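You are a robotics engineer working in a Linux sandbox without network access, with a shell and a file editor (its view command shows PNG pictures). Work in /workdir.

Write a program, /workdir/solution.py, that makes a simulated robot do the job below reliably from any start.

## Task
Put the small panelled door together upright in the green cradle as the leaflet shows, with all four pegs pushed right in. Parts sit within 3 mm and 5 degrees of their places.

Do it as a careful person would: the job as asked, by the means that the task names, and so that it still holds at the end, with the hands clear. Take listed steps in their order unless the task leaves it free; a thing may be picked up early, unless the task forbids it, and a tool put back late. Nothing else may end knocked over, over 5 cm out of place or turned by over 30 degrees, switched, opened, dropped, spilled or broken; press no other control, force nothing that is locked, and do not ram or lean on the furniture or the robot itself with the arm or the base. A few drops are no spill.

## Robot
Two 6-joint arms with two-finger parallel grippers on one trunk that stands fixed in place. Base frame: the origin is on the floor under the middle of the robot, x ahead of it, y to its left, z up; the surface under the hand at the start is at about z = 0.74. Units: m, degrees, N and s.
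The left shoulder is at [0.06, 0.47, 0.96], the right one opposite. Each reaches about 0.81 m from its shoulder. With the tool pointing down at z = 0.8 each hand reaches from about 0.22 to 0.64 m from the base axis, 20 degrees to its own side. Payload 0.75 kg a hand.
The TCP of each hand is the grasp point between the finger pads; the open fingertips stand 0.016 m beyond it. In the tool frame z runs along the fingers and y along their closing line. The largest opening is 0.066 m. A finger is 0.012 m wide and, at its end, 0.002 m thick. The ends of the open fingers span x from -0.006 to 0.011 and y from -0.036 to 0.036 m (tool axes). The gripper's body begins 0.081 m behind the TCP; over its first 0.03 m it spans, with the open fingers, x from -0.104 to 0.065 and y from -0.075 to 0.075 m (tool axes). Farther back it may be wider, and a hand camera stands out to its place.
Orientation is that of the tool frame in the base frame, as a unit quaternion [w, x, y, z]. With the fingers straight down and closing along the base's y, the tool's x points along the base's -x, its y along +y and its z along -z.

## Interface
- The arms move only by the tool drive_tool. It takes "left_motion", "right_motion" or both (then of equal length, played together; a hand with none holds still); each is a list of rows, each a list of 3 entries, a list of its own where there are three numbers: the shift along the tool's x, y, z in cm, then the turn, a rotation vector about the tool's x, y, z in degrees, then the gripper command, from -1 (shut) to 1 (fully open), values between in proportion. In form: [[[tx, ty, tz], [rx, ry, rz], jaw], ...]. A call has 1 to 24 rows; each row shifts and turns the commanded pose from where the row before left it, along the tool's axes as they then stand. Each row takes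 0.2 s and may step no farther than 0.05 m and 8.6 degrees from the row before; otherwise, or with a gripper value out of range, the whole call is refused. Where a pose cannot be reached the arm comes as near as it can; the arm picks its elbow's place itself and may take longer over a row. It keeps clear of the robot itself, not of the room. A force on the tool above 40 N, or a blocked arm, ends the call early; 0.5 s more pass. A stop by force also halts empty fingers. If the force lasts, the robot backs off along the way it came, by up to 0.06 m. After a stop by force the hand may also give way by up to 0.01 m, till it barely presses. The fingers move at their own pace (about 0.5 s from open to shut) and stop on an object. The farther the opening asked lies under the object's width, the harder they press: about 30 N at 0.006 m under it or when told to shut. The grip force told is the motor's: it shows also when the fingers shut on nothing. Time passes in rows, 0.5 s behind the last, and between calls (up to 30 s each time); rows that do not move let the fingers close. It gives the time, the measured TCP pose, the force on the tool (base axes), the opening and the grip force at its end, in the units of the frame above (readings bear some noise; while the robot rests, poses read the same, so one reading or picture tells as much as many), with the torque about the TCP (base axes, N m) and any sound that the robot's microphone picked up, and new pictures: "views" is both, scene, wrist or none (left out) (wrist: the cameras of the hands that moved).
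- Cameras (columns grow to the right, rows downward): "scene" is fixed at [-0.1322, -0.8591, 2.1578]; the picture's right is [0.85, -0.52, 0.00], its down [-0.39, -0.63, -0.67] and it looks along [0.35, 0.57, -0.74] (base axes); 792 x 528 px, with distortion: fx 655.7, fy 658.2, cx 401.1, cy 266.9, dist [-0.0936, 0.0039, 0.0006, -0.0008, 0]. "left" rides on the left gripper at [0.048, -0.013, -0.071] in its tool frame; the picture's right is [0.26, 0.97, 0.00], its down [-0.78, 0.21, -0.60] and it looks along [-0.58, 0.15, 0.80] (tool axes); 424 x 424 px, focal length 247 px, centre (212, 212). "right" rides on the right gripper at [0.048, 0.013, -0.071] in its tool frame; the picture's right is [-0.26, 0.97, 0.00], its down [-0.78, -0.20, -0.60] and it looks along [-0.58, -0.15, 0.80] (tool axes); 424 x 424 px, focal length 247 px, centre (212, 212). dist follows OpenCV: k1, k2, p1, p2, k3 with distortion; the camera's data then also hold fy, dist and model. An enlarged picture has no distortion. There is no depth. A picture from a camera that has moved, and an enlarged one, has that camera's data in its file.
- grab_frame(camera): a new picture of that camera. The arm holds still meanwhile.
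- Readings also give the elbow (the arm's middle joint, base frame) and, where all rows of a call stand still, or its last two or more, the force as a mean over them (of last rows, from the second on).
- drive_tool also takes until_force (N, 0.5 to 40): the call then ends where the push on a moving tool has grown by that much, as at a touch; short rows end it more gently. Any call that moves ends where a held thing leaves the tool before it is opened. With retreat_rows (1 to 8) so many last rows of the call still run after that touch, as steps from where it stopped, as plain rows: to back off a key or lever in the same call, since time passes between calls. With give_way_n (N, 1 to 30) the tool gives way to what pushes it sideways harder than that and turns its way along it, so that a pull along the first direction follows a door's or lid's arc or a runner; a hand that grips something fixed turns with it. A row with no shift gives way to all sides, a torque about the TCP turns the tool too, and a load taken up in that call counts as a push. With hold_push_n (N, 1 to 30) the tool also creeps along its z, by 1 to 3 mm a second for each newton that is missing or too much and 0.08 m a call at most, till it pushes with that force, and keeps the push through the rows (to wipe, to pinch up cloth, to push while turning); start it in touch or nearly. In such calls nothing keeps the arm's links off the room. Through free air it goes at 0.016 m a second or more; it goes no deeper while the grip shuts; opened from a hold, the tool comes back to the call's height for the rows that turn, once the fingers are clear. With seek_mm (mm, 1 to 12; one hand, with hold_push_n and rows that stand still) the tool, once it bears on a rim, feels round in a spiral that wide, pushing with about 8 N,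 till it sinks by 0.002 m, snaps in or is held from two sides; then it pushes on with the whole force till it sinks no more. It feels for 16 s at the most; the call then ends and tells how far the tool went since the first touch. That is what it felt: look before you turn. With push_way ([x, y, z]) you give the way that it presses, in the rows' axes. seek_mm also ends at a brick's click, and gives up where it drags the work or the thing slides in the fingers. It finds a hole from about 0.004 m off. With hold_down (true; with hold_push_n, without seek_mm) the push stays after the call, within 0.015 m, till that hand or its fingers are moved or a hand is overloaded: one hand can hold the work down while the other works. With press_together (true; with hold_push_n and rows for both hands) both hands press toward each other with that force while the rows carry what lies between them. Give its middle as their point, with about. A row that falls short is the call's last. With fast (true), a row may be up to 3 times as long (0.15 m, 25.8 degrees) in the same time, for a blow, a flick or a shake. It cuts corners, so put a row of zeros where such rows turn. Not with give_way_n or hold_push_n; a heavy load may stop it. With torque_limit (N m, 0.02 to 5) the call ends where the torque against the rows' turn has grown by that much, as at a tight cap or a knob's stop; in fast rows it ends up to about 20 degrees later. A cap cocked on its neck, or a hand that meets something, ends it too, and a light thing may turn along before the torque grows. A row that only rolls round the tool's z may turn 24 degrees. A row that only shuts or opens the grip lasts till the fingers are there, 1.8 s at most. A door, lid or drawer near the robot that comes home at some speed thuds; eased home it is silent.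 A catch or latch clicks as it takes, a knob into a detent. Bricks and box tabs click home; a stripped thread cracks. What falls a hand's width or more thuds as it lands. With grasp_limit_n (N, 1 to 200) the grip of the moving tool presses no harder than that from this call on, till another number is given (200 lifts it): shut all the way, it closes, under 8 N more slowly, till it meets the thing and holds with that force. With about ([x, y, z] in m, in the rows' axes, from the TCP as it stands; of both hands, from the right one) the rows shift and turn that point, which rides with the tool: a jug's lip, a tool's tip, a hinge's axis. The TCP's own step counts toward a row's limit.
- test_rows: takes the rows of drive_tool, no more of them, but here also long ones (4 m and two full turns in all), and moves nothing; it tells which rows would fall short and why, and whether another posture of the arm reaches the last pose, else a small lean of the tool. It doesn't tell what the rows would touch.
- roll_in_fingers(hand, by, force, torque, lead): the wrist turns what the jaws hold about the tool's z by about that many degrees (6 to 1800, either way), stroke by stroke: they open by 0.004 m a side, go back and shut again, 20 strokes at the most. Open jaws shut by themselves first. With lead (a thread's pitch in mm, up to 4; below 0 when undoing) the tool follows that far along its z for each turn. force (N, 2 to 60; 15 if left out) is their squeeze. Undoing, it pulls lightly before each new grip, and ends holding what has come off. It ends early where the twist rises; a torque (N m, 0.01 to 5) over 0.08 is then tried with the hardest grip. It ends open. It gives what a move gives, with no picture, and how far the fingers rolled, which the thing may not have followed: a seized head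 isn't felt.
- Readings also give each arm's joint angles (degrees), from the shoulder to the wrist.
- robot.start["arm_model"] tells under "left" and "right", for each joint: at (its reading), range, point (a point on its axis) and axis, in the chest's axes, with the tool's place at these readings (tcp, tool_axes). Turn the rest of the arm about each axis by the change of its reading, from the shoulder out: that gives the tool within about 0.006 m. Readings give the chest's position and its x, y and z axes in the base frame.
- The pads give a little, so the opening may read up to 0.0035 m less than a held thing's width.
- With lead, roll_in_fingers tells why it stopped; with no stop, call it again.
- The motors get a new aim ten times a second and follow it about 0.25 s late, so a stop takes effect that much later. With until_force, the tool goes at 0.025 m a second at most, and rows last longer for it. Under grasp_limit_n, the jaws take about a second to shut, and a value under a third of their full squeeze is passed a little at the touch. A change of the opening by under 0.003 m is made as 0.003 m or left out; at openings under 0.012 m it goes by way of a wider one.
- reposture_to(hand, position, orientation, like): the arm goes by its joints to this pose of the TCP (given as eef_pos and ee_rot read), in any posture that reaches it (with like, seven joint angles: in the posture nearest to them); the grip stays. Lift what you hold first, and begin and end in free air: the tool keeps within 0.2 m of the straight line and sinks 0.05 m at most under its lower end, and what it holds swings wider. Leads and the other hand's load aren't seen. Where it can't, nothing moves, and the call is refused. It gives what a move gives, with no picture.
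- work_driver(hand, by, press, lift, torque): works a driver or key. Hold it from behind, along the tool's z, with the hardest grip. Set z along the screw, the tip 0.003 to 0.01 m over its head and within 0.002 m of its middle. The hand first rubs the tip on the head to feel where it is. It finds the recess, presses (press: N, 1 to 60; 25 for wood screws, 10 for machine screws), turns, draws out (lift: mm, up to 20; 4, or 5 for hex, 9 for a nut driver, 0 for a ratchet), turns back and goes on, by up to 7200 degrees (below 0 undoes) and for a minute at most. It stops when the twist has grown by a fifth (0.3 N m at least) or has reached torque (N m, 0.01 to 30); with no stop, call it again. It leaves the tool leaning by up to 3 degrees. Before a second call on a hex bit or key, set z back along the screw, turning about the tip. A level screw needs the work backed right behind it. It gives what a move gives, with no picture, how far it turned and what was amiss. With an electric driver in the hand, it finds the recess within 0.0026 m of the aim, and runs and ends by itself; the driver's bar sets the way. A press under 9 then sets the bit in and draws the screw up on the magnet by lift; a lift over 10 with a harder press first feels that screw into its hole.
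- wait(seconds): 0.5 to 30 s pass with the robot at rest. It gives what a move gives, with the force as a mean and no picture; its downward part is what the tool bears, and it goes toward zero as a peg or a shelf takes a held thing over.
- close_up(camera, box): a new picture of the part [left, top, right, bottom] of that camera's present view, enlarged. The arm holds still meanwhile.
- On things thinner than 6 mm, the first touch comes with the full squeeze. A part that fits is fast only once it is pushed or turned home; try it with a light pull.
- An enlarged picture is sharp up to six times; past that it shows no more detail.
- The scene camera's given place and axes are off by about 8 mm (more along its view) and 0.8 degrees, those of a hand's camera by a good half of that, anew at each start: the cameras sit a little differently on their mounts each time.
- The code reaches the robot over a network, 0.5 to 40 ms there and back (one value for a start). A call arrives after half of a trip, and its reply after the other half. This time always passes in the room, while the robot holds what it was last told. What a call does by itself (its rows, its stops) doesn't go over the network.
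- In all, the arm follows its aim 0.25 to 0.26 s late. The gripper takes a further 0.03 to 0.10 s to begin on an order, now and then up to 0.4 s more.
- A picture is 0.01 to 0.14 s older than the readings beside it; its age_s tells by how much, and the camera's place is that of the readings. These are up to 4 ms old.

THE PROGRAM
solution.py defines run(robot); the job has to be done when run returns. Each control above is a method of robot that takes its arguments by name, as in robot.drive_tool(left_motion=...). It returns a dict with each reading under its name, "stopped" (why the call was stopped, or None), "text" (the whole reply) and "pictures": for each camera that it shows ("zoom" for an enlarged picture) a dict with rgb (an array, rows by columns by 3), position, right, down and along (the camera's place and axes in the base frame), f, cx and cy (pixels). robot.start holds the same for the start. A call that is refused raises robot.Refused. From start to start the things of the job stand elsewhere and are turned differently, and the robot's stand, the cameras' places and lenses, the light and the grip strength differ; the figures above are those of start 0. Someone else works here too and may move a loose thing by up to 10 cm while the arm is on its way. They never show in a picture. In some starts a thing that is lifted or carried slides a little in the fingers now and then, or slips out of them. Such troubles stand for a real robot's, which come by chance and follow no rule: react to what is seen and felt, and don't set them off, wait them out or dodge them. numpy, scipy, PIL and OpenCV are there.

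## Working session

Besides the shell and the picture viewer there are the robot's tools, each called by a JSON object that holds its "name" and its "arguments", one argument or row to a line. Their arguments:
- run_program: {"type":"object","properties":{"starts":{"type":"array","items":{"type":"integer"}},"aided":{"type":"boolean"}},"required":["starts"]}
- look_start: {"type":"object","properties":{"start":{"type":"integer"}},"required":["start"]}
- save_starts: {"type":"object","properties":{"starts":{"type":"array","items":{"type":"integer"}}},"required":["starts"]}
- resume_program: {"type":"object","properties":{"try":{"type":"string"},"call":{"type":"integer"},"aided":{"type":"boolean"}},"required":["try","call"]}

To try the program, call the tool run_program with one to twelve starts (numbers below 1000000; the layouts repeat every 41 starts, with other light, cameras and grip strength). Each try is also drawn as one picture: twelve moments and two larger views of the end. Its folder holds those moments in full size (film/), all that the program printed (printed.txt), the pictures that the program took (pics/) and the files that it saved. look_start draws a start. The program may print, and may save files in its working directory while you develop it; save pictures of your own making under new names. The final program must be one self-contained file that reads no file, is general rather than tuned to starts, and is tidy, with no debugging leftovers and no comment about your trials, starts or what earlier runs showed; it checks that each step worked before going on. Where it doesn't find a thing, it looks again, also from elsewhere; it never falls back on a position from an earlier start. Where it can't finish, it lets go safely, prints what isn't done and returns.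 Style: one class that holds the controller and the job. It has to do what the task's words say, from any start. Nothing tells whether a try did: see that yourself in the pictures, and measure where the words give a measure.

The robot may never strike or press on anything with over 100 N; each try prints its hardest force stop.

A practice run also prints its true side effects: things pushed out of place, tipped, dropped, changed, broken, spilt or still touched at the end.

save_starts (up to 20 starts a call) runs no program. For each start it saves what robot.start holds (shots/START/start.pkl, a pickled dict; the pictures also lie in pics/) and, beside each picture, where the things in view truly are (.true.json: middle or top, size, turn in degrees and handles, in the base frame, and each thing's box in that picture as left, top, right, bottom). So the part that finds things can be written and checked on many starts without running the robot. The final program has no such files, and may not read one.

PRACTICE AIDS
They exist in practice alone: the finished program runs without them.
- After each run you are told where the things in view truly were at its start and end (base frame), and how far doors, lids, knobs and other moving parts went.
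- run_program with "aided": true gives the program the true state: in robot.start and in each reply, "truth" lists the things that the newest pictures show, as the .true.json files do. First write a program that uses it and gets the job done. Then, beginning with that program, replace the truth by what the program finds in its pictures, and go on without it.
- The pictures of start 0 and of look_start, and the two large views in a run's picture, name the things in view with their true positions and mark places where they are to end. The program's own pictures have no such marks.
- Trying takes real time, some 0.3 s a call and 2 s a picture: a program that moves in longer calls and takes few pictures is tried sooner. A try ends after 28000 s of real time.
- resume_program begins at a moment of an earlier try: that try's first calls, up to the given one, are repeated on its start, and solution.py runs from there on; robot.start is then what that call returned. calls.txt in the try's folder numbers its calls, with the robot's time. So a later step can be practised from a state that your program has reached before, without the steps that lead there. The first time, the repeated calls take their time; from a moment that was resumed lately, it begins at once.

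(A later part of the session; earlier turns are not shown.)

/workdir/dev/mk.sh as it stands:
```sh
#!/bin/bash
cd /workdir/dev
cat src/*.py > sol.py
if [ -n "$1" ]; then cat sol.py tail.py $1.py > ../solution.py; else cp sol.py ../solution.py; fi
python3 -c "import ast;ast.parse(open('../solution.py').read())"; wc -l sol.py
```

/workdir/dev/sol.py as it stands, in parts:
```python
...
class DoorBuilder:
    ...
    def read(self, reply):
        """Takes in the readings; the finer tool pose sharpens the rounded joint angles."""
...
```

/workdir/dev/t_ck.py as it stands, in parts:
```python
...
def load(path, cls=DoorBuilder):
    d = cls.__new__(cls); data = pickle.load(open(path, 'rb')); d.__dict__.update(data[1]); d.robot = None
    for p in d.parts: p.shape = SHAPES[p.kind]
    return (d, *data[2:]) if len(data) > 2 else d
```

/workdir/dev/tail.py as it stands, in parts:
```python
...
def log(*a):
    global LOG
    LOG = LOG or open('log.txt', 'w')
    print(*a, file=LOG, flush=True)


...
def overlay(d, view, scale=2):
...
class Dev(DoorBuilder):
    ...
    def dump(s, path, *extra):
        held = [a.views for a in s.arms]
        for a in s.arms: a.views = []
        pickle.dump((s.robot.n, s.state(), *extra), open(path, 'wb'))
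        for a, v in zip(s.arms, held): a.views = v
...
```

```bash
cd /workdir/dev; cat src/h_hand.py
```

```text
    # ------------------------------------------------------------ taking, handing over and letting go

    def stand_off(self, arm, tool, width, part):
        """Goes to a place in front of a grip, as far back and with the fingers as wide open as there is room for."""
        narrow, fixed = width + 2 * TAKING_SPARE, self.things([part])
        for back, opening in ((70, FULL_OPENING), (45, FULL_OPENING), (60, narrow), (BACK_OFF, narrow)):
            tools = tool @ shift(z=np.linspace(-back, -BACK_OFF, 3))
            q = self.joints(arm, tools)
            if (self.headroom(arm, tools).min() > 1 and clearance(self.body(arm, q, narrow), fixed, 4).min() >= 4
                    and clearance(self.body(arm, q[:1], opening), self.things(), 10)[0] >= 10):
                break
        self.set_jaw(arm, opening)
        ensure(self.move(arm, q[0]), f'there is no way to the {part.kind}')

    def take(self, arm, part, grip, width):
        """Looks at a part, closes in, shuts the fingers on it and checks that they hold it."""
        self.stand_off(arm, part.pose @ grip, width, part)
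        if part.arm:
            self.suspect(part)
        ensure(self.sees(arm, [part], apply(part.pose @ grip, FINGERTIP), 90), f'the {part.kind} is not in its place')
        opening = width + 2 * (LEAVING_SPARE if part.fitted else TAKING_SPARE)
        self.set_jaw(arm, opening)
        goal, arm.width = part.pose @ grip, width
        for back, pace in ((BACK_OFF * 0.7, 8), (0, 3)):
            self.glide(arm, goal @ shift(z=-back), pace)
            self.settle(arm, goal @ shift(z=-back), six(1.5 if back else 0.8, 0.6), FINGERTIP, 2 if back else 4)
        tips = self.tool(arm) @ shift(*FINGERTIP)
        misfit = twist_of(inv(tips) @ goal @ shift(*FINGERTIP))
        if norm(misfit[:3]) < 4:
            self.set_jaw(arm, 0)
        if not width - 3.5 < arm.opening < width + 1.5:
            self.back_off(arm, opening)
            self.suspect(part)
            raise Setback(f'the fingers missed the {part.kind}')
        if part.arm:
            part.arm.part = None
        self.touched |= part.fitted
        part.arm, arm.part, part.fitted, part.rest = arm, part, False, None
        seated = shift(*FINGERTIP) @ motion(misfit * [1, 0, 1, 0, 1, 0]) @ shift(*-FINGERTIP)
        self.place_part(part, self.tool(arm) @ seated @ inv(grip), six(0.01, 0.01))
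        self.loosen([part], six((0.8, 0.4, 0.8), (0.8, 0.8, 0.6)), tips)

    def back_off(self, arm, opening):
        self.set_jaw(arm, opening)
        self.glide(arm, self.tool(arm) @ shift(z=-BACK_OFF), 3)

    def let_go(self, arm):
        if arm.part:
            arm.part.arm, arm.part = None, None
        self.back_off(arm, arm.width + 2 * LEAVING_SPARE)

    def fetch(self, step, plan):
        """Brings a part into the hand that is to fit it."""
        part, arm = step.part, plan.holds[0][0]
        if not part.arm:
            heights = self.lift_height(part) + np.array([16, 8, 0])
            self.take(arm, part, *plan.holds[0][1:])
            if not step.engaged:
                goals = shift(z=heights) @ self.tool(arm)
                self.glide(arm, goals[np.argmax(np.append(self.headroom(arm, goals[:-1]) > 1, True))], 3, touching=True)
        if len(plan.holds) > 1:
            ensure(self.move(arm, self.joints(arm, plan.meeting @ inv(arm.grip))), 'the hands cannot meet')
            self.take(plan.holds[1][0], part, *plan.holds[1][1:])
            self.back_off(arm, arm.width + 2 * TAKING_SPARE)
            self.park(arm)
        if plan.twin is not None:
            self.relabel(part, inv(plan.twin))

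    def put_down(self, arm):
        """Lays the held part on a free place of the board, near its middle."""
        part, count = arm.part, 8000
        step = {'peg': 15, 'panel': 180}.get(part.kind, 90)
        x, y = self.random.normal((-110, apply(self.base, (350, 0, 0))[Y]), (30, 110), (count, 2)).T
        pitch, bank = self.random.normal(0, 30, (2, count)) * (self.random.random((2, count)) < 0.3)
        poses = (shift(x, y) @ turn(Z, self.random.uniform(0, 360, count)) @ turn(Y, pitch)
                 @ turn(X, bank + step * self.random.integers(0, 24, count)) @ lying(part.shape))
        poses[:, Z, 3] -= apply(poses, part.shape.hull)[..., Z].min((1, 2))
        hulls, fixed = apply(poses, part.shape.hull), self.things([part])
        free = (clearance(hulls, fixed[fixed[..., Z].max(1) > 1], 18) >= 18) & (hulls[..., X].min((1, 2)) > -215)
        lifts = 1 + self.random.exponential(8, count)
        tools = shift(z=lifts) @ poses @ inv(arm.grip)
        costs = np.full(count, np.inf)
        costs[free] = self.rate(arm, part, tools[free], arm.width, [shift(z=30)], LEAVING_SPARE)
        fall = lifts + apply(poses, part.shape.middle)[:, Z]
        k = np.argmin(costs + fall / 2 + norm(np.column_stack([x - x.mean(), y - y.mean()])) / 40)
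        ensure(np.isfinite(costs[k]) and self.move(arm, self.joints(arm, shift(z=30) @ tools[k])),
               f'there is no room to put the {part.kind} down')
        self.glide(arm, tools[k], 3)
        self.let_go(arm)
        self.place_part(part, poses[k], six(3, 3))

    # ------------------------------------------------------------ fitting

    def watch(self, arm, spots, heading, dip, poses):
        """Sends the free hand to where it sees spots and stays clear of the held part going through poses."""
        tools = np.array(poses) @ inv(arm.grip)
        swept = self.body(arm, self.joints(arm, np.concatenate([tools, tools[-1:] @ shift(z=-BACK_OFF)])))
        ensure(self.face(self.other(arm), spots[:1] * 2 + spots, heading, dip, keep_clear=list(swept)),
               'the free hand cannot get a view of the joint')
        self.spots = spots

    def inspect(self, arm, field=70):
        """Lets the cameras measure the held part against those that it is to meet; tells whether they see it."""
        seen = self.sees(self.other(arm), [arm.part, *self.mates], self.spots, field)
        if seen and arm.part.kind in ('panel', 'top rail'):
            self.look(arm, self.spots[:1], field)
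        return seen

    def steer(self, arm, pose, tolerance, lead=ORIGIN, pace=3.0, rounds=3, touching=False):
        """Leads the held part to a pose, with most care for its point lead."""
        goal, point = pose @ inv(arm.grip), apply(arm.grip, lead)
        if abs(self.error(self.tool(arm), goal, point) / tolerance).max() > 5:
            self.glide(arm, goal, pace, point, touching)
        self.settle(arm, goal, tolerance, point, rounds, touching)

    def sweep(self, arm, lead, reach, way):
        """Rubs the held part to and fro with the wrist, which has the least friction, while the arm presses on."""
        slopes = self.slopes(arm, apply(arm.grip, lead))
        weights = 1 / six(np.where(way, 3, 0.3), np.where(way, 0.2, 0.8))
        phase = np.linspace(0, 2 * np.pi, 21)[1:, None]
        beats = self.random.permutation([1, 2, 3])[[0, 1, 2, 2, 2, 2]]
        wanted = reach * np.sin(phase * beats) * self.random.choice((-1, 1), 6)
        turns = np.linalg.lstsq(np.vstack([slopes[:, 3:] * weights[:, None], np.eye(3)]),
                                np.vstack([(wanted * weights).T, np.zeros((3, len(phase)))]), rcond=None)[0].T
        turns += np.tanh(turns / 0.05) * arm.slack[3:, 2]
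        self.send(arm, arm.aim + np.pad(turns, ((0, 0), (3, 0))))

    def enter(self, arm, rim, reach=0, lead=ORIGIN, way=(0, 0, -1), tries=3, guided=False, care=0.5):
        """Presses the held part lightly where it would stand on a rim, and feels about until it sinks in.

        The pose at the rim is given by a function. A guided part is already in its joint and needs no aiming.
        """
        way = np.array(way, float)
        tolerance = six(np.where(way, 1.2, care), 0.4)

        def depth():
            return (apply(arm.part.pose, lead) - apply(rim(), lead)) @ way

        for attempt in range(tries):
            if attempt:
                self.steer(arm, shift(*-2.5 * way) @ rim(), 2 * tolerance, lead, rounds=1)
                self.inspect(arm)
            if depth() >= 1.5:
                return
            if attempt or not guided:
                self.steer(arm, shift(*-2 * way) @ rim(), tolerance, lead, rounds=1 if guided else 3)
                self.note('hover', arm, rim(), lead)
            goal, point = shift(*3.5 * way) @ rim() @ inv(arm.grip), apply(arm.grip, lead)
            if depth() < -6 or guided and not attempt:
                self.glide(arm, goal, 2, point, True)
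            else:
                self.nudge(arm, goal, tolerance, point, True)
            self.note('press', arm, rim(), lead)
            if 0.3 < depth() < 1.5:
                self.nudge(arm, shift(*way) @ goal, tolerance, point, True)
                self.note('press', arm, rim(), lead)
            for growth in (0.7, 1, 1.5):
                if depth() < 1.5 and np.any(reach):
                    self.sweep(arm, lead, reach * growth, way)
                    self.note('sweep', arm, rim(), lead)
            if depth() >= 1.5:
                return
        raise Setback(f'the {arm.part.kind} does not go into its joint')

    def approach(self, arm, step, spots, heading, dip):
        """Brings the held part close to its joint in two stages, measuring it at each."""
        part, grip = arm.part, arm.grip
        way = [part.pose, step.seat()] if step.engaged else step.seat() @ np.array(step.way)
        self.watch(arm, spots, heading, dip, way)
        if not step.engaged:
            self.suspect(part)
            ensure(self.inspect(arm, 110), f'the {part.kind} is not to be seen in the hand')
            ensure(not self.turn_round(part, self.other(arm).views, SURE_MARGIN), f'the {part.kind} is the wrong way round')
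            slid = twist_of(shift(*-FINGERTIP) @ arm.grip @ inv(grip) @ shift(*FINGERTIP))
            ensure(abs(slid / six(4, 4)).max() < 1, f'the {part.kind} slid in the fingers')
            self.steer(arm, step.seat() @ step.way[1], six(1.5, 0.5))
        ensure(self.inspect(arm), f'the {part.kind} is not to be seen in the hand')

    def lower(self, arm, step, lift, slack=1.8, pushes=(0, 2, 4)):
        """Takes the held part the rest of the way, to within slack of lift; if it sticks, pushes on and rubs it."""
        step.engaged, way = True, -np.rint(step.seat()[:3, Z])
        for number, push in enumerate(pushes):
            self.steer(arm, step.seat() @ shift(z=lift - push), six(np.where(way, 0.8, 3), 1), ORIGIN, 1.5, 2, push > 0)
            if number:
                self.sweep(arm, ORIGIN, six(np.where(way, 0, 1.2), 0), way)
            self.note('lowered', arm, step.seat() @ shift(z=lift), ORIGIN)
            self.touched = True
            self.inspect(arm)
            if self.offset(step)[Z] < lift + slack:
                return
        raise Setback(f'the {arm.part.kind} sticks in its joint')

    def aim_to_drop(self, arm, pose, tolerance, lead=ORIGIN, touching=False):
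        """Holds the part right over its joint, so that it falls in when it is let go."""
        for _ in range(4):
            self.steer(arm, pose(), tolerance, lead, 1.5, 4, touching)
            self.touched = True
            self.inspect(arm)
            self.note('aimed', arm, pose(), lead)
            if abs(self.error(arm.part.pose, pose(), lead) / tolerance).max() < 1.2:
                return

    def withdraw(self, arm, step):
        """Takes the held part back out along the way that it came."""
        height = (inv(step.seat()) @ arm.part.pose)[Z, 3]
        for way in step.way[::-1]:
            if way[Z, 3] > height - 2:
                self.steer(arm, step.seat() @ way, six(2, 1), rounds=1)
        self.touched = True

    def note(self, *a):
        pass
```

```bash
cd /workdir/dev; cat src/i_job.py; cat tail.py x7.py; cat t_ck.py
```

```text
    # ------------------------------------------------------------ the joints of the door

    def fit_bottom_rail(self, arm, step, lift):
        """Puts the rail into the pocket; held too low for that, it is let down along the cradle's back."""
        side = self.other(arm).side
        self.approach(arm, step, [(0, 120 * side, 50), (0, -110 * side, 50)], 60, 35)
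        if lift > 9:
            self.aim_to_drop(arm, lambda: step.seat() @ shift(1.1, 0, lift) @ turn(Y, -0.7),
                             six((0.7, 0.35, 1.5), (0.3, 0.7, 0.15)), touching=True)
        else:
            self.enter(arm, step.at(0.5, 0, 9), six((0.8, 1.2, 0), (0, 0, 0.3)))
            self.lower(arm, step, lift, 7.5 - lift)

    def fit_stile(self, arm, step, lift):
        """Slips the slot over the rail's tenon, past the rail's shoulder and the cradle's back, into the pocket."""
        side, reach = step.side, six((1.2, 0.3, 0), 0)
        self.approach(arm, step, [(0, HOLE_Y * side, 80)], 65, 20)
        self.enter(arm, step.at(-0.1 * side, 1.8, 44), reach)
        self.enter(arm, step.at(-0.6 * side, 1.8, 39), reach, guided=True)
        self.enter(arm, step.at(0.5 * side, -0.7, 9), six((1.2, 1.2, 0), 0), guided=True)
        self.lower(arm, step, lift, 3)

    def fit_peg(self, arm, step, lift):
        reach, way = six((0, 1, 1), 0), (1, 0, 0)
        self.approach(arm, step, [apply(step.seat(), (0, 0, 26))], 65, 30)
        self.enter(arm, step.at(0, 0, 17.5), reach, way=way)
        self.enter(arm, step.at(0, 0, 11.5), reach, way=way, guided=True)
        self.lower(arm, step, lift, 0.9, (2, 3, 4.5))

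    def fit_muntin(self, arm, step, lift):
        self.approach(arm, step, [(0, 0, 84)], 55, 25)
        self.enter(arm, step.at(0, 0, 8.4), six((1.2, 0, 0), 0))
        self.steer(arm, step.seat() @ shift(z=3), six((2, 0.4, 2), 0.6), pace=1.5)
        self.lower(arm, step, lift, 3)

    def fit_dark_panel(self, arm, step, lift):
        """Stands the panel in the rail's groove, leans it to leave room for a finger and slides its toe home.

        Let go, it rights itself into the stile's groove.
        """
        out, stile = np.array([0, step.side, 0]), step.mates[0]
        heel, toe = -22.35 * out, 22.35 * out
        self.approach(arm, step, [(0, 70 * step.side, 84)], 55, 25)
        if step.engaged:
            self.enter(arm, step.at(0, -8.5 * step.side, 1), six((1.2, 0, 0), 0), toe + [0, 0, 140], out)
            self.steer(arm, step.seat() @ shift(z=lift), six((2, 0.6, 1), 0.6), pace=1.5)
            return
        self.enter(arm, step.at(0, -20 * step.side, 8.5), six((1.2, 0, 0), (0, 0, 0.8)))
        self.steer(arm, step.seat() @ step.way[2], six(1.5, 1), heel, 2)
        bias = np.sign(apply(inv(step.seat()) @ stile.pose, (0, -18, 40))[X])
        for aside in (bias / 2, -bias / 2, bias, -bias):
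            entry = step.seat() @ shift(1.5 * aside) @ step.way[3]
            self.steer(arm, shift(*-7 * out) @ entry, six((1.2, 1.5, 1.2), 1), toe, 2, 2)
            self.note(f'lean {aside}', arm, entry, toe)
            self.glide(arm, entry @ inv(arm.grip), 1, apply(arm.grip, toe), True)
            self.note('slid', arm, entry, toe)
            self.inspect(arm)
            if apply(inv(stile.pose) @ arm.part.pose, toe)[Y] > -16.5:
                self.steer(arm, step.seat() @ step.way[-1], six((2, 0.5, 1), (0.6, 0.5, 1)), heel, 1.5)
                self.note('final', arm, step.seat() @ step.way[-1], heel)
                return
        raise Setback("the dark panel does not go into the stile's groove")

    def fit_light_panel(self, arm, step, lift):
        """Threads the panel from above between its neighbours, into the muntin's groove and down to the rail's."""
        muntin, foot = step.mates[0], [(0, 40 * step.side, 88)]

        def rim(height):
            aside = apply(muntin.pose, (0, 0, 137))[X] - step.seat()[X, 3]
            return shift(aside) @ step.seat() @ shift(z=height)

        if step.engaged:
            self.approach(arm, step, foot, 55, 25)
        else:
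            self.approach(arm, step, [(0, 20 * step.side, 215)], 60, 30)
            self.enter(arm, lambda: rim(145.5), tries=6, care=(1, 0.4, 0))
            self.enter(arm, lambda: rim(137.5), tries=8, care=(0.35, 1, 0))
            self.steer(arm, step.seat() @ shift(z=max(16, lift + 3)), six(1.5, 0.5))
            self.note('down', arm, step.seat() @ shift(z=max(16, lift + 3)), ORIGIN)
            self.watch(arm, foot, 55, 25, [arm.part.pose, step.seat() @ shift(z=lift)])
            ensure(self.inspect(arm), 'the light panel is not to be seen in the hand')
        if lift > 9:
            self.aim_to_drop(arm, step.at(0, 0, lift), six((0.35, 0.5, 1.5), (0.3, 0.5, 0.5)),
                             np.array([0, 22.35 * step.side, 0]))
        else:
            self.enter(arm, step.at(0, 0, 8.5), six((1.2, 0, 0), (0, 0, 1)))
            self.lower(arm, step, lift, 7.5 - lift)
        self.spots = foot + [(0, 30 * step.side, 217)]

    def fit_top_rail(self, arm, step, lift):
        """Lowers the rail aslant, one tenon after the other, and then levels it over the panels."""
        side, end = self.other(arm).side, np.array([0, HOLE_Y, 0])

        def slanted(y, z):
            return lambda: step.seat() @ shift(0, y, 36 + z) @ turn(X, 3.5)

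        self.approach(arm, step, [(0, 100 * side, 246), (0, -100 * side, 246)], 70, 25)
        if not step.engaged:
            self.enter(arm, slanted(3, 7.6), lead=-end, tries=8, care=(0.3, 1.5, 0))
            self.steer(arm, slanted(3, -1)(), six((1.5, 1, 1), 0.5), -end)
            self.steer(arm, slanted(-1.8, -2.5)(), six(1, 0.5), end)
            self.note('shifted', arm, slanted(-1.8, -2.5)(), end)
            self.inspect(arm)
            self.enter(arm, slanted(-1.8, -5.4), lead=end, tries=8, care=(0.3, 1, 0))
            self.steer(arm, step.seat() @ shift(z=11), six(1, 0.4), pace=2)
            self.note('level', arm, step.seat() @ shift(z=11), ORIGIN)
            self.inspect(arm)
        self.enter(arm, step.at(0, 0, 7), six((1.5, 0, 0), (0, 0, 0.5)))
        self.lower(arm, step, lift)

    # ------------------------------------------------------------ the job

    def steps(self, panels):
        """The leaflet's steps in its order, given the panels from dark to light.

        A step's seat is a function, as it follows the parts that it rests on; its way is given from the seat.
        """
        cradle, rail, top, far_stile, near_stile, muntin = self.parts[1:7]
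        stiles, pegs, names = {-1: far_stile, 1: near_stile}, iter(self.parts[:10:-1]), {-1: 'right', 1: 'left'}
        dark, light = (dict(zip((-1, 1), sorted(pair, key=lambda part: part.number))) for pair in (panels[:2], panels[2:]))

        def step(name, part, fit, seat, way, releases=(0,), side=0, mates=(), width=None):
            return Bag(name=f'{names.get(side, "")} {name}'.strip(), part=part, fit=fit, seat=seat, way=way,
                       releases=releases, side=side, mates=mates, width=width, engaged=False, repairs=4,
                       at=lambda x, y, z: lambda: seat() @ shift(x, y, z))

        def level(pose, height):
            return shift(pose[X, 3], pose[Y, 3], height) @ turn(Z, np.degrees(np.arctan2(-pose[X, Y], pose[Y, Y])))

        def on_rail(y, z):
            return level(rail.pose @ shift(y=y), z)

        def along(part, y, z):
            """Where a point of a part lies along the bottom rail."""
            return apply(inv(rail.pose) @ part.pose, (0, y, z))[Y]

        def between_stiles():
            return on_rail((along(stiles[1], 0, 40) + along(stiles[-1], 0, 40)) / 2, 71.6)

        def across_stiles():
            right, left = (apply(stiles[side].pose, (0, 0, 205)) for side in (-1, 1))
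            heading = np.degrees(np.arctan2(right[X] - left[X], left[Y] - right[Y]))
            return shift(*(left + right)[:2] / 2, 210) @ turn(Z, heading)

        def stile(side):
            return step('stile', stiles[side], self.fit_stile, lambda: on_rail(HOLE_Y * side, 36) @ turn(Z, 90 - 90 * side),
                        [shift(-28 * side, 2, 58), shift(0, 2, 49), shift()], (0, 3), side)

        def peg(name, side, height):
            return step(name, next(pegs), self.fit_peg,
                        lambda: stiles[side].pose @ turn(Z, 90 - 90 * side) @ shift(9, 0, height) @ turn(Y, -90),
                        [shift(z=36), shift(z=24), shift()], side=side, mates=[stiles[side]])

        def dark_panel(side):
            leans = shift(y=-22.35 * side) @ turn(X, np.array([7, 10]) * side) @ shift(y=22.35 * side)
            way = [shift(-24, -20 * side, 24), shift(0, -20 * side, 14), shift(0, -20 * side, 0.4),
                   shift(0, -4 * side, 0.4) @ leans[0], shift(z=0.2) @ leans[1]]
            return step('dark panel', dark[side], self.fit_dark_panel,
                        lambda: on_rail(along(stiles[side], -31.6, 40), 71.5), way, (0,), side, [stiles[side]], 44.7)

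        def light_panel(side):
            def seat():
                return on_rail((along(muntin, 6 * side, 140) + along(dark[side], -22.35 * side, 140)) / 2, 71.5)
            return step('light panel', light[side], self.fit_light_panel, seat,
                        [shift(-24, 0, 160), shift(z=152), shift(z=70), shift()], (5, 7, 12, 18, 23, 27, 31), side,
                        [muntin, dark[side]], 44.7)

        slant = turn(X, 3.5)
        return [step('bottom rail', rail, self.fit_bottom_rail, lambda: level(cradle.pose, 36),
                     [shift(-28, 0, 40), shift(-2.5, 0, 24), shift()], (2, 4, 6, 12, 17, 21)),
                stile(-1), stile(1), peg('lower peg', -1, 22), peg('lower peg', 1, 22),
                step('muntin', muntin, self.fit_muntin, between_stiles, [shift(-28, 0, 24), shift(z=14), shift()], (0, 2)),
                dark_panel(-1), dark_panel(1), light_panel(-1), light_panel(1),
                step('top rail', top, self.fit_top_rail, across_stiles,
                     [shift(-28, 3, 58) @ slant, shift(0, 3, 49) @ slant, shift()], (0, 3), mates=list(stiles.values())),
                peg('upper peg', -1, 192), peg('upper peg', 1, 192)]

    def offset(self, step):
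        """How a part's middle is shifted and turned from its place, in the axes of that place."""
        middle = shift(*step.part.shape.middle)
        return twist_of(inv(step.seat() @ middle) @ step.part.pose @ middle)

    def is_within(self, step, limits):
        part = step.part
        return not part.arm and not part.lost and abs(self.offset(step) / limits[part.kind]).max() < 1

    def take_stock(self, step, again):
        """Finds out where a step's part is, and whether it is in its joint already."""
        part, part.rest = step.part, None
        for arm in self.arms:
            if not arm.part and not arm.jaw:
                self.let_go(arm)
        if part.lost or not part.arm and (again or part.fitted) and not self.examine(part, mates=step.mates):
            self.find(part, step.seat())
        twins = (self.flips(part)[:, None] @ self.spins(part)).reshape(-1, 4, 4)
        self.relabel(part, twins[norm(twist_of(inv(step.seat()) @ part.pose @ twins)[:, 3:]).argmin()])
        part.fitted = step.engaged = self.is_within(step, ENGAGED)

    def attempt(self, step, number):
        """Tries once to bring a part home from wherever it is; the third try may pull it out of its joint again."""
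        part, self.mates = step.part, step.mates
        self.take_stock(step, number)
        if self.is_within(step, HOME):
            return
        plan = self.plan(step, min(number, 3))
        self.fetch(step, plan)
        arm = part.arm
        if plan.twin is None:
            self.put_down(arm)
            raise Setback(f'the {part.kind} lies badly for fitting')
        ensure(step.engaged or self.move(arm, self.joints(arm, step.seat() @ step.way[0] @ inv(arm.grip))),
               f'there is no way to carry the {part.kind}')
        try:
            step.fit(arm, step, plan.lift)
        except Setback:
            if arm.part and step.engaged and number < 2:
                self.let_go(arm)
            elif arm.part:
                self.withdraw(arm, step)
            raise
        self.let_go(arm)
        part.fitted = self.touched = True
        self.place_part(part, step.seat(), 2 * PLAY[part.kind])
        ensure(self.sees(self.other(arm), [part, *step.mates], self.spots) and self.is_within(step, HOME),
               f'the {part.kind} did not settle in its place')

    def do(self, step, attempts):
        """Tries a step several times and ends with empty hands; tells whether it is done."""
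        for number in range(attempts):
            try:
                self.attempt(step, number)
                step.part.rest = inv(self.parts[1].pose) @ step.seat()
                return True
            except Setback as trouble:
                print(f'{step.name}: {trouble}')
        self.empty_hands()
        return False

    def empty_hands(self):
        for arm, _ in itertools.product(self.arms, range(3)):
            with contextlib.suppress(Setback):
                if arm.part:
                    self.put_down(arm)
                elif not arm.jaw:
                    self.let_go(arm)

    def repair(self, steps):
        """Looks again at parts that seem to have left their places, and puts them back."""
        for step in steps:
            if step.repairs and not self.is_within(step, HOME):
                step.repairs -= 1
                self.do(step, 2)

    def assemble(self, steps):
        for number, step in enumerate(steps):
            for _ in range(3):
                self.repair(steps[:number])
                if self.do(step, 5):
                    break
            else:
                return
        for _ in range(3):
            for step in steps[::-1]:
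                if step.part.kind == 'peg':
                    self.suspect(step.part)
                    self.examine(step.part, mates=step.mates)
            if all(self.is_within(step, HOME) for step in steps):
                return
            self.repair(steps[::-1])

    def work(self):
        """Does the whole job, leaves the hands empty and clear, and says how it went."""
        try:
            self.clear_the_view()
            ensure(self.locate_kit(), 'the kit is nowhere to be seen')
            views = [view for arm in self.arms for view in self.survey(arm)]
            panels = [part for part in self.parts if part.kind == 'panel']
            steps = self.steps(sorted(panels, key=lambda part: self.shade(part, views)))
        except Setback as trouble:
            print(f'Nothing is done: {trouble}.')
            return
        self.assemble(steps)
        for arm in self.arms:
            with contextlib.suppress(Setback):
                self.park(arm)
        missing = [step.name for step in steps if not self.is_within(step, HOME)]
        print('Not in place: ' + ', '.join(missing) + '.' if missing else 'The door is together and pegged.')


def run(robot):
    DoorBuilder(robot).work()


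# ================= development harness =================
import pickle, time, os, sys
from PIL import Image
np.set_printoptions(precision=2, suppress=True, linewidth=220)
DEG = np.array([1, 1, 1, 57.296, 57.296, 57.296])


LOG = None
def log(*a):
    global LOG
    LOG = LOG or open('log.txt', 'w')
    print(*a, file=LOG, flush=True)


class Spy:
    def __init__(s, robot):
        s.robot = robot; s.start = robot.start; s.Refused = robot.Refused; s.n = 0; s.pics = 0; s.last = robot.start; s.truth = robot.start.get('truth'); s.log = []
    def __getattr__(s, name):
        f = getattr(s.robot, name)
        def call(**kw):
            try: r = f(**kw)
            except s.Refused as e:
                log('  !! REFUSED', s.n, name, e); raise
            s.n += 1
            if 't' in r: s.last = r
            if r.get('truth'): s.truth = r['truth']
            if r.get('stopped') or 'short' in r['text']: log('  !!', s.n, name, r.get('stopped'), [l for l in r['text'].split('\n') if not l.startswith(('left_', 'right_', 'chest', 't:'))])
            elif name in ('drive_tool', 'reposture_to', 'wait'):
                extra = [l for l in r['text'].split('\n') if l.strip() and not l.startswith(('left_', 'right_', 'chest', 't:')) and 'joints allow' not in l]
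                if extra: log('  ..', s.n, name, extra)
            return r
        return call


def overlay(d, view, scale=2):
    camera = view.camera
    im = cv2.resize(view.rgb, None, fx=scale, fy=scale, interpolation=cv2.INTER_CUBIC)
    poses = d.poses(); m = DoorBuilder.marks(d, view, camera, poses, None, 5)
    if len(m.owner):
        uv = (project(view, apply(inv(camera), m.places)) + .5) * scale - .5
        for u in uv: cv2.circle(im, tuple((u * 16).round().astype(int).tolist()), 12, (0, 255, 255), -1, cv2.LINE_AA, 4)
    if camera[:3, 1][2] > 0: im = im[::-1, ::-1]
    return im


def slim(views):
    return [Bag(**{**{k: x for k, x in v.__dict__.items() if k != 'image'}, 'maps': {}, 'rgb': cv2.imencode('.png', v.rgb, [cv2.IMWRITE_PNG_COMPRESSION, 1])[1]}) for v in views]


class Dev(DoorBuilder):
    verbose = 1
    keep = True
    last_fit = None
    def __init__(s, robot):
        super().__init__(Spy(robot)); s.t0 = time.time(); s.moves = []; s.nfit = 0; s.done = 0
    def say(s, *a): log(f'[{s.robot.n} t={s.robot.last.get("t", 0):.0f} r={time.time() - s.t0:.0f}]', *a)
    def state(s):
        st = {k: v for k, v in s.__dict__.items() if k not in ('robot', 't0', 'moves', 'last_fit', 'all_steps')}
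        return st
    def dump(s, path, *extra):
        held = [a.views for a in s.arms]
        for a in s.arms: a.views = []
        pickle.dump((s.robot.n, s.state(), *extra), open(path, 'wb'))
        for a, v in zip(s.arms, held): a.views = v
    def checkpoint(s, name):
        s.keep_time(); s.dump(f'ck_{name}.pk'); s.say('CHECKPOINT', name)
    def restore(s, path):
        s.robot.n, st = pickle.load(open(path, 'rb'))[:2]; s.__dict__.update(st)
        for p in s.parts: p.shape = SHAPES[p.kind]
        s.read(s.robot.start)
        return s.steps([s.parts[k] for k in s.order])
    def keep_time(s): s.read(s.robot.wait(seconds=0.5))
    def steps(s, panels):
        fresh = not hasattr(s, 'order')
        s.order = [p.number for p in panels]; s.all_steps = super().steps(panels)
        if fresh:
            s.say('panels', s.order)
            for arm in s.arms: s.say('model', arm.model * np.r_[DEG, np.ones(6), DEG])
            s.checkpoint('survey')
        return s.all_steps
    def route(s, arm, goal, margin, count):
        t = time.process_time(); r = super().route(arm, goal, margin, count)
        if time.process_time() - t > 5: s.say(f'slow route {time.process_time() - t:.1f}s', arm.name, margin, None if r is None else len(r))
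        return r
    def fit(s, views, camera, doubt):
        s.nfit += 1
        s.last_fit = r = super().fit(views, camera, doubt)
        return r
    def make_out(s, arm, views, focus):
        if s.keep: s.dump(f'fit{s.robot.n:04d}.pk', slim(views), arm.name, [p.number for p in focus], sys._getframe(3).f_code.co_name + '/' + sys._getframe(4).f_code.co_name + '/' + sys._getframe(5).f_code.co_name)
        return super().make_out(arm, views, focus)
    def adopt(s, views, r):
        s.last_fit = r; super().adopt(views, r)
    def slide_of(s, part, views):
        r = super().slide_of(part, views)
        if r: s.say('SLIDE', part.kind, r)
        return r
    def turn_round(s, part, views, margin):
        r = super().turn_round(part, views, margin)
        if r: s.say('TURNED ROUND', part.kind)
        return r
    def look(s, arm, spots=(), field=70, focus=()):
        f = focus[0] if focus else None; was = f and f.pose; t = time.process_time(); camera = s.tool(arm) @ s.lens(arm); s.nfit = 0
        ok = super().look(arm, spots, field, focus); r = s.last_fit
        if r.quality:
            mid = f and f.shape.middle
            if s.verbose: s.say('look', arm.name, ok, f'q={r.quality:.2f} n={s.nfit} dt={time.process_time() - t:.1f} cam', twist_of(inv(camera) @ r.poses[-1]) * DEG, 'weak', {f'{p.kind}{i}': round(float(p.support), 2) for i, p in enumerate(s.parts) if p.support is not None and p.support < 0.55},
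                                *(['\n        focus', f.support and round(f.support, 2), s.error(was, f.pose, mid) * DEG, 'sd', np.sqrt(np.diag(s.spread[f.slots, f.slots])) * DEG] if f else []))
        else: s.say('look blind')
        Image.fromarray(np.hstack([overlay(s, v) for v in arm.views])).save(f'L{s.robot.n:04d}.jpg', quality=88)
        return ok
    def note(s, tag, arm, pose, lead):
        s.say('   ', tag, s.error(pose, arm.part.pose, np.array(lead, float)) * DEG, 'F', np.array(s.robot.last[arm.name + '_force']), 'w', round(arm.opening, 1))
    def plan(s, step, whim):
        t = time.process_time(); p = super().plan(step, whim)
        s.say('plan', step.name, 'engaged' if step.engaged else '', f'cost {p.cost:.1f} lift {getattr(p, "lift", None)} dt={time.process_time() - t:.1f}', [(a.name, float(w), apply(g, FINGERTIP).round(), g[:3, 2]) for a, g, w in p.holds], twist_of(p.meeting) * DEG if hasattr(p, 'meeting') else None)
        return p
    def move(s, arm, *a, **k):
        ok = super().move(arm, *a, **k)
        if not ok: s.say('MOVE FAILED', arm.name, a, arm.q)
        return ok
    def take(s, arm, part, grip, width):
        super().take(arm, part, grip, width)
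        s.say('take', arm.name, part.kind, 'support', part.support, 'opening', arm.opening, twist_of(shift(*-FINGERTIP) @ arm.grip @ grip @ shift(*FINGERTIP)) * DEG)
    def find(s, part, seat):
        s.say('FIND', part.kind, s.truth(part)); super().find(part, seat); s.say('FOUND', s.truth(part), part.pose[:3, 3])
    def attempt(s, step, number):
        try: super().attempt(step, number)
        except Setback as e:
            s.say('SETBACK', step.name, number, e, '| offset', s.offset(step) * DEG); raise
    def do(s, step, attempts):
        if attempts == 2: s.say('REPAIR', step.name, s.offset(step) * DEG)
        ok = super().do(step, attempts); k = [x is step for x in s.all_steps].index(True)
        s.say('STEP', k, ok, 'offset', s.offset(step) * DEG, s.truth(step.part))
        if not ok or k >= s.done: s.checkpoint(f'{k}' if ok else f'fail{s.robot.n}')
        s.done = max(s.done, k + ok)
        if not ok and s.give_up: raise SystemExit
        return ok
    give_up = True
    def truth(s, part=None):
        """compares centres of parts with the truth, relative to the board"""
        T = s.robot.truth or []
        for t in T + (s.robot.start.get('truth') or []):
            if 'kit board' in t['name'] and not hasattr(s, 'origin'): s.origin = np.array(t['centre']) * 1000 + [50, 0, 0]; s.origin[2] = 759
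        out = []
        for p in ([part] if part else s.parts[1:]):
            c = apply(p.pose, p.shape.middle)
            cand = [t for t in T if p.kind in t['name'] and 'board' not in t['name']]
            if not cand or not hasattr(s, 'origin'): continue
            t = min(cand, key=lambda t: norm(np.array(t['centre']) * 1000 - s.origin - c)); tc = np.array(t['centre']) * 1000 - s.origin
            out.append(f"{p.kind} true {tc} yaw {t['yaw']} tilt {t['tilt']} est-true {c - tc} rot {(twist_of(p.pose) * DEG)[3:]}")
        return '\n      '.join(out)

def run(robot):
    d = Dev(robot)
    with contextlib.suppress(SystemExit):
        d.work()
    d.picture('scene')
    d.keep_time()
import sys
exec(open('/workdir/dev/sol.py').read()); exec(open('/workdir/dev/tail.py').read())
st = pickle.load(open('/workdir/shots/0/start.pkl', 'rb'))
def load(path, cls=DoorBuilder):
    d = cls.__new__(cls); data = pickle.load(open(path, 'rb')); d.__dict__.update(data[1]); d.robot = None
    for p in d.parts: p.shape = SHAPES[p.kind]
    return (d, *data[2:]) if len(data) > 2 else d
```

```bash
cd /workdir/dev; ls ../runs | tail -14; cat scan.py; cat sub.py; grep -n "SETBACK\|SLIDE\|FIND\|FOUND" ../runs/027_start*/log.txt | cut -c1-230
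```

```text
026_start3
026_start6
027_start11
027_start12
027_start13
027_start14
027_start15
027_start16
027_start17
027_start18
027_start3
027_start4
027_start6
027_start7
import sys,re,glob
import numpy as np
for f in sys.argv[1:]:
    L=[l.rstrip() for l in open(f+'/log.txt')]
    print('==',f); step=[]; n=0
    for i,l in enumerate(L):
        if any(k in l for k in ('!!','  .. ','FAILED','slow route','blind','False','Error','Traceback','FIND','FOUND','SETBACK','SLIDE','TURNED','REPAIR','Not in','Nothing','The door')): print('   ',l[:200])
        m=re.match(r'\s+focus (\S+) \[(.*?)\]',l)
        if m:
            v=np.array(m.group(2).split(),float)
            if (abs(v[:3]).max()>3 or abs(v[3:]).max()>3.5): print('   ',L[i-1][:50],'|',l.strip()[:60])
        m=re.search(r'look \w+ True q=(\S+) n=\d+ dt=\S+ cam \[(.*?)\]',l)
        if m and n>0:
            v=np.array(m.group(2).split(),float)
            if float(m.group(1))<0.7 or abs(v[:3]).max()>2.5: print('    cam?',l[:150])
        m=re.search(r'\]     (hover|press|sweep|slid|bear|aimed|lowered)',l)
        if m: step.append(m.group(1)[:2].replace('ho','h').replace('pr','p').replace('sw','s').replace('sl','S').replace('ai','a').replace('lo','l'))
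        m=re.search(r't=(\d+).*STEP (\d+) (\w+)',l)
        if 'CHECKPOINT survey' in l: n=1
        if m: print(f'  step {m.group(2)} t={m.group(1)} {m.group(3)}',''.join(step), re.findall(r'est-true (\[.*?\])',l)); step=[]
def sub(f,a,b):
    f='/workdir/dev/src/'+f if not f.startswith('/') else f
    s=open(f).read(); assert s.count(a)==1,(f,a,s.count(a)); open(f,'w').write(s.replace(a,b))
../runs/027_start11/log.txt:40:[104 t=349 r=2036] SETBACK right stile 0 the stile is not in its place | offset [107.65 -95.32  27.88  15.82   4.28  91.47]
../runs/027_start11/log.txt:47:[128 t=465 r=2146] SETBACK right stile 1 the stile slid in the fingers | offset [28.62  1.66 63.18  0.22 -2.32 -0.31]
../runs/027_start11/log.txt:184:[415 t=1403 r=3083] SLIDE panel 26.0
../runs/027_start11/log.txt:190:[439 t=1491 r=3156] SETBACK right light panel 0 the fingers missed the panel | offset [-110.38 -111.31   15.54  -25.46   17.2    90.67]
../runs/027_start11/log.txt:192:[444 t=1508 r=3180] SLIDE panel -12.75
../runs/027_start13/log.txt:49:[118 t=367 r=2081] SETBACK right stile 0 the stile is not in its place | offset [  96.69 -132.18   71.82   -2.26  -12.32  102.12]
../runs/027_start13/log.txt:126:[280 t=926 r=2690] SETBACK left lower peg 0 the peg sticks in its joint | offset [-0.36  0.28  1.37  0.55 -0.01 -0.11]
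../runs/027_start13/log.txt:233:[536 t=1758 r=3549] SLIDE panel 1.75
../runs/027_start13/log.txt:319:[722 t=2248 r=4105] SETBACK left upper peg 0 the peg slid in the fingers | offset [ 0.89  1.81 41.51  1.14 -0.44  0.38]
../runs/027_start13/log.txt:321:[727 t=2272 r=4121] SETBACK left upper peg 1 the peg lies badly for fitting | offset [-216.85 -126.21  118.04  -46.06    5.23  -83.22]
../runs/027_start13/log.txt:327:[743 t=2313 r=4150] SETBACK left upper peg 2 the fingers missed the peg | offset [-217.4  -110.81  119.65  -34.7    35.2     4.62]
../runs/027_start13/log.txt:336:[765 t=2375 r=4196] SETBACK left upper peg 3 the peg slid in the fingers | offset [ 0.29  0.78 36.5   0.12  0.03 -0.06]
../runs/027_start14/log.txt:273:[622 t=1960 r=3753] SETBACK right upper peg 0 the peg slid in the fingers | offset [ 1.99  1.01 41.06 -2.7   0.69 -0.04]
../runs/027_start14/log.txt:275:[627 t=1991 r=3779] SETBACK right upper peg 1 the peg lies badly for fitting | offset [-213.42  107.15   90.92  -29.03   50.54  -49.6 ]
../runs/027_start14/log.txt:281:[638 t=2021 r=3813] SETBACK right upper peg 2 the peg is not in its place | offset [-222.97  112.66   98.94    3.     52.3     9.49]
../runs/027_start14/log.txt:286:[645 t=2049 r=3837] FIND peg peg true [-70.  57.   8.] yaw 71.0 tilt 90 est-true [-34.54 -51.36  -2.58] rot [ -4.53 -37.3    8.88]
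../runs/027_start14/log.txt:295:[665 t=2138 r=3916] FOUND peg true [-70.  57.   8.] yaw 71.0 tilt 90 est-true [ 0.55  0.07 -1.12] rot [44.61 80.28 13.78] [-84.46  62.59   7.32]
../runs/027_start14/log.txt:299:[679 t=2186 r=3944] SETBACK right upper peg 3 the fingers missed the peg | offset [-221.85  163.71   64.62  158.73  -21.5     2.01]
../runs/027_start14/log.txt:305:[694 t=2228 r=3975] SETBACK right upper peg 4 the fingers missed the peg | offset [-221.46  164.71   64.01  156.91  -23.58    2.77]
../runs/027_start17/log.txt:91:[217 t=719 r=2424] SETBACK right lower peg 0 the peg slid in the fingers | offset [ 3.26 -0.82 42.72 -0.82  3.07 -0.09]
../runs/027_start17/log.txt:93:[225 t=757 r=2452] SETBACK right lower peg 1 the peg lies badly for fitting | offset [ -48.38   63.84  121.3  -105.39  -23.96  -26.59]
../runs/027_start17/log.txt:300:[691 t=2131 r=3859] SETBACK right upper peg 0 the peg slid in the fingers | offset [ 2.05  0.57 39.52 -6.47 -0.1   0.39]
../runs/027_start17/log.txt:302:[695 t=2149 r=3870] SETBACK right upper peg 1 the peg lies badly for fitting | offset [-216.69   71.21  103.79   24.08   33.86   15.49]
../runs/027_start17/log.txt:307:[704 t=2174 r=3895] FIND peg peg true [-61. -66.   7.] yaw 20.0 tilt 81 est-true [-56.77  33.69  -1.28] rot [  2.36 -55.77  25.64]
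../runs/027_start17/log.txt:316:[724 t=2252 r=3960] FOUND peg true [-61. -66.   7.] yaw 20.0 tilt 81 est-true [ 0.3  -0.18 -1.05] rot [77.44 26.82 -0.88] [-65.75 -51.16   3.71]
../runs/027_start17/log.txt:320:[733 t=2277 r=3975] SETBACK right upper peg 2 the fingers missed the peg | offset [-222.31   40.19   54.52  105.95   24.02   -5.35]
../runs/027_start17/log.txt:321:[738 t=2286 r=3985] SLIDE peg -2.0
../runs/027_start17/log.txt:324:[741 t=2293 r=3992] SLIDE peg -1.75
../runs/027_start17/log.txt:327:[741 t=2293 r=3993] FIND peg peg true [-58. -53.   7.] yaw -17.0 tilt 90 est-true [-6.53  0.11  0.39] rot [ 84.95 -36.78  74.46]
../runs/027_start17/log.txt:336:[761 t=2369 r=4053] FOUND peg true [-58. -53.   7.] yaw -17.0 tilt 90 est-true [-0.41 -0.59 -0.72] rot [  61.83   96.03 -107.82] [-53.91 -38.24   6.53]
../runs/027_start17/log.txt:340:[776 t=2415 r=4079] SETBACK right upper peg 3 the fingers missed the peg | offset [-221.7    53.36   52.54   73.66   -3.35    3.18]
../runs/027_start17/log.txt:346:[790 t=2449 r=4106] SETBACK right upper peg 4 the fingers missed the peg | offset [-222.09   52.61   56.06   87.25    3.21    9.22]
../runs/027_start3/log.txt:35:[84 t=246 r=1969] SETBACK bottom rail 0 the bottom rail did not settle in its place | offset [-1.38  0.14  7.31 -0.04 12.48  0.08]
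../runs/027_start3/log.txt:38:[89 t=268 r=1995] SETBACK bottom rail 1 no hand can get a grip on the bottom rail | offset [-1.61 -0.16  7.45 -0.05 12.17 -0.02]
../runs/027_start3/log.txt:41:[93 t=287 r=2013] SETBACK bottom rail 2 no hand can get a grip on the bottom rail | offset [-1.6  -0.16  7.45 -0.05 12.14 -0.03]
../runs/027_start3/log.txt:44:[97 t=298 r=2037] SETBACK bottom rail 3 no hand can get a grip on the bottom rail | offset [-1.6  -0.16  7.46 -0.04 12.14 -0.03]
../runs/027_start3/log.txt:64:[139 t=456 r=2224] SETBACK bottom rail 4 the bottom rail did not settle in its place | offset [-0.07 -2.98  4.42 -2.04  0.05  0.08]
../runs/027_start4/log.txt:43:[124 t=444 r=2126] SETBACK right stile 0 the stile slid in the fingers | offset [28.99  0.6  58.28  0.61 -1.04  0.1 ]
../runs/027_start4/log.txt:159:[387 t=1332 r=3038] SLIDE panel 26.0
../runs/027_start4/log.txt:362:[848 t=2558 r=4340] SETBACK left dark panel 0 no hand can get a grip on the panel | offset [ 0.16 -2.5  -0.03  0.15  0.17  0.12]
../runs/027_start4/log.txt:365:[852 t=2564 r=4346] SETBACK left dark panel 1 no hand can get a grip on the panel | offset [ 0.15 -2.53 -0.02  0.16  0.17  0.12]
../runs/027_start7/log.txt:42:[103 t=323 r=2078] SETBACK bottom rail 0 the bottom rail did not settle in its place | offset [-0.94 -0.23  7.63  0.01  9.65  0.05]
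```

```bash
cd /workdir/dev; cat > t_rep.py <<'EOF'
import sys, glob, copy
exec(open('/workdir/dev/t_ck.py').read())
def dump_of(path, cls=DoorBuilder):
    d, views, name, focus, ctx = load(path, cls)
    for v in views:
        v.rgb = cv2.imdecode(v.rgb, 1); v.image = cv2.GaussianBlur(np.log(v.rgb.astype(np.float32) + 20), (0, 0), 0.7)
    arm = [a for a in d.arms if a.name == name][0]
    return d, arm, views, [d.parts[k] for k in focus], ctx
def show(d, views, path='/workdir/m.png', scale=2):
    Image.fromarray(np.hstack([overlay(d, v, scale) for v in views])).save(path)
def index():
    out = []
    for f in sorted(glob.glob('/workdir/runs/027_start*/fit*.pk')):
        n, s, views, name, focus, ctx = pickle.load(open(f, 'rb'))
        p = s['parts'][focus[0]] if focus else None
        out.append((f, name, ctx, p and p.kind, p and (p.arm.name if p.arm else 'fitted' if p.fitted else 'loose'), len(views)))
    return out
if __name__ == '__main__':
    ix = index(); pickle.dump(ix, open('/workdir/dev/ix.pk', 'wb'))
    import collections
    for k, c in sorted(collections.Counter((i[2], str(i[3]), 'held' if i[4] in ('left', 'right') else str(i[4])) for i in ix).items()): print(c, k)
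EOF
./mk.sh x7; time python3 t_rep.py
```

```text
1988 sol.py
12 ('find/find/take_stock', 'None', 'None')
18 ('inspect/aim_to_drop/fit_light_panel', 'None', 'None')
24 ('inspect/approach/fit_dark_panel', 'None', 'None')
24 ('inspect/approach/fit_light_panel', 'None', 'None')
12 ('inspect/approach/fit_top_rail', 'None', 'None')
6 ('inspect/enter/fit_light_panel', 'None', 'None')
3 ('inspect/enter/fit_top_rail', 'None', 'None')
12 ('inspect/fit_dark_panel/attempt', 'None', 'None')
12 ('inspect/fit_light_panel/attempt', 'None', 'None')
12 ('inspect/fit_top_rail/attempt', 'None', 'None')
7 ('inspect/lower/fit_top_rail', 'None', 'None')
9 ('sees/attempt/attempt', 'bottom rail', 'fitted')
6 ('sees/attempt/attempt', 'muntin', 'fitted')
24 ('sees/attempt/attempt', 'panel', 'fitted')
20 ('sees/attempt/attempt', 'peg', 'fitted')
12 ('sees/attempt/attempt', 'stile', 'fitted')
6 ('sees/attempt/attempt', 'top rail', 'fitted')
17 ('sees/examine/assemble', 'peg', 'fitted')
6 ('sees/examine/find', 'peg', 'loose')
2 ('sees/examine/take_stock', 'bottom rail', 'fitted')
3 ('sees/examine/take_stock', 'bottom rail', 'loose')
1 ('sees/examine/take_stock', 'muntin', 'fitted')
2 ('sees/examine/take_stock', 'panel', 'fitted')
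1 ('sees/examine/take_stock', 'peg', 'fitted')
13 ('sees/examine/take_stock', 'peg', 'loose')
19 ('sees/inspect/aim_to_drop', 'bottom rail', 'held')
18 ('sees/inspect/aim_to_drop', 'panel', 'held')
17 ('sees/inspect/approach', 'bottom rail', 'held')
12 ('sees/inspect/approach', 'muntin', 'held')
48 ('sees/inspect/approach', 'panel', 'held')
46 ('sees/inspect/approach', 'peg', 'held')
26 ('sees/inspect/approach', 'stile', 'held')
12 ('sees/inspect/approach', 'top rail', 'held')
6 ('sees/inspect/enter', 'panel', 'held')
3 ('sees/inspect/enter', 'top rail', 'held')
12 ('sees/inspect/fit_dark_panel', 'panel', 'held')
12 ('sees/inspect/fit_light_panel', 'panel', 'held')
12 ('sees/inspect/fit_top_rail', 'top rail', 'held')
2 ('sees/inspect/lower', 'bottom rail', 'held')
6 ('sees/inspect/lower', 'muntin', 'held')
23 ('sees/inspect/lower', 'peg', 'held')
12 ('sees/inspect/lower', 'stile', 'held')
7 ('sees/inspect/lower', 'top rail', 'held')
1 ('sees/take/take', 'bottom rail', 'fitted')
9 ('sees/take/take', 'bottom rail', 'loose')
6 ('sees/take/take', 'muntin', 'loose')
14 ('sees/take/take', 'panel', 'held')
24 ('sees/take/take', 'panel', 'loose')
1 ('sees/take/take', 'peg', 'fitted')
31 ('sees/take/take', 'peg', 'loose')
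8 ('sees/take/take', 'stile', 'held')
12 ('sees/take/take', 'stile', 'loose')
6 ('sees/take/take', 'top rail', 'loose')
168 ('survey/work/run', 'None', 'None')
real	0m5.893s
user	0m2.438s
sys	0m3.321s
```

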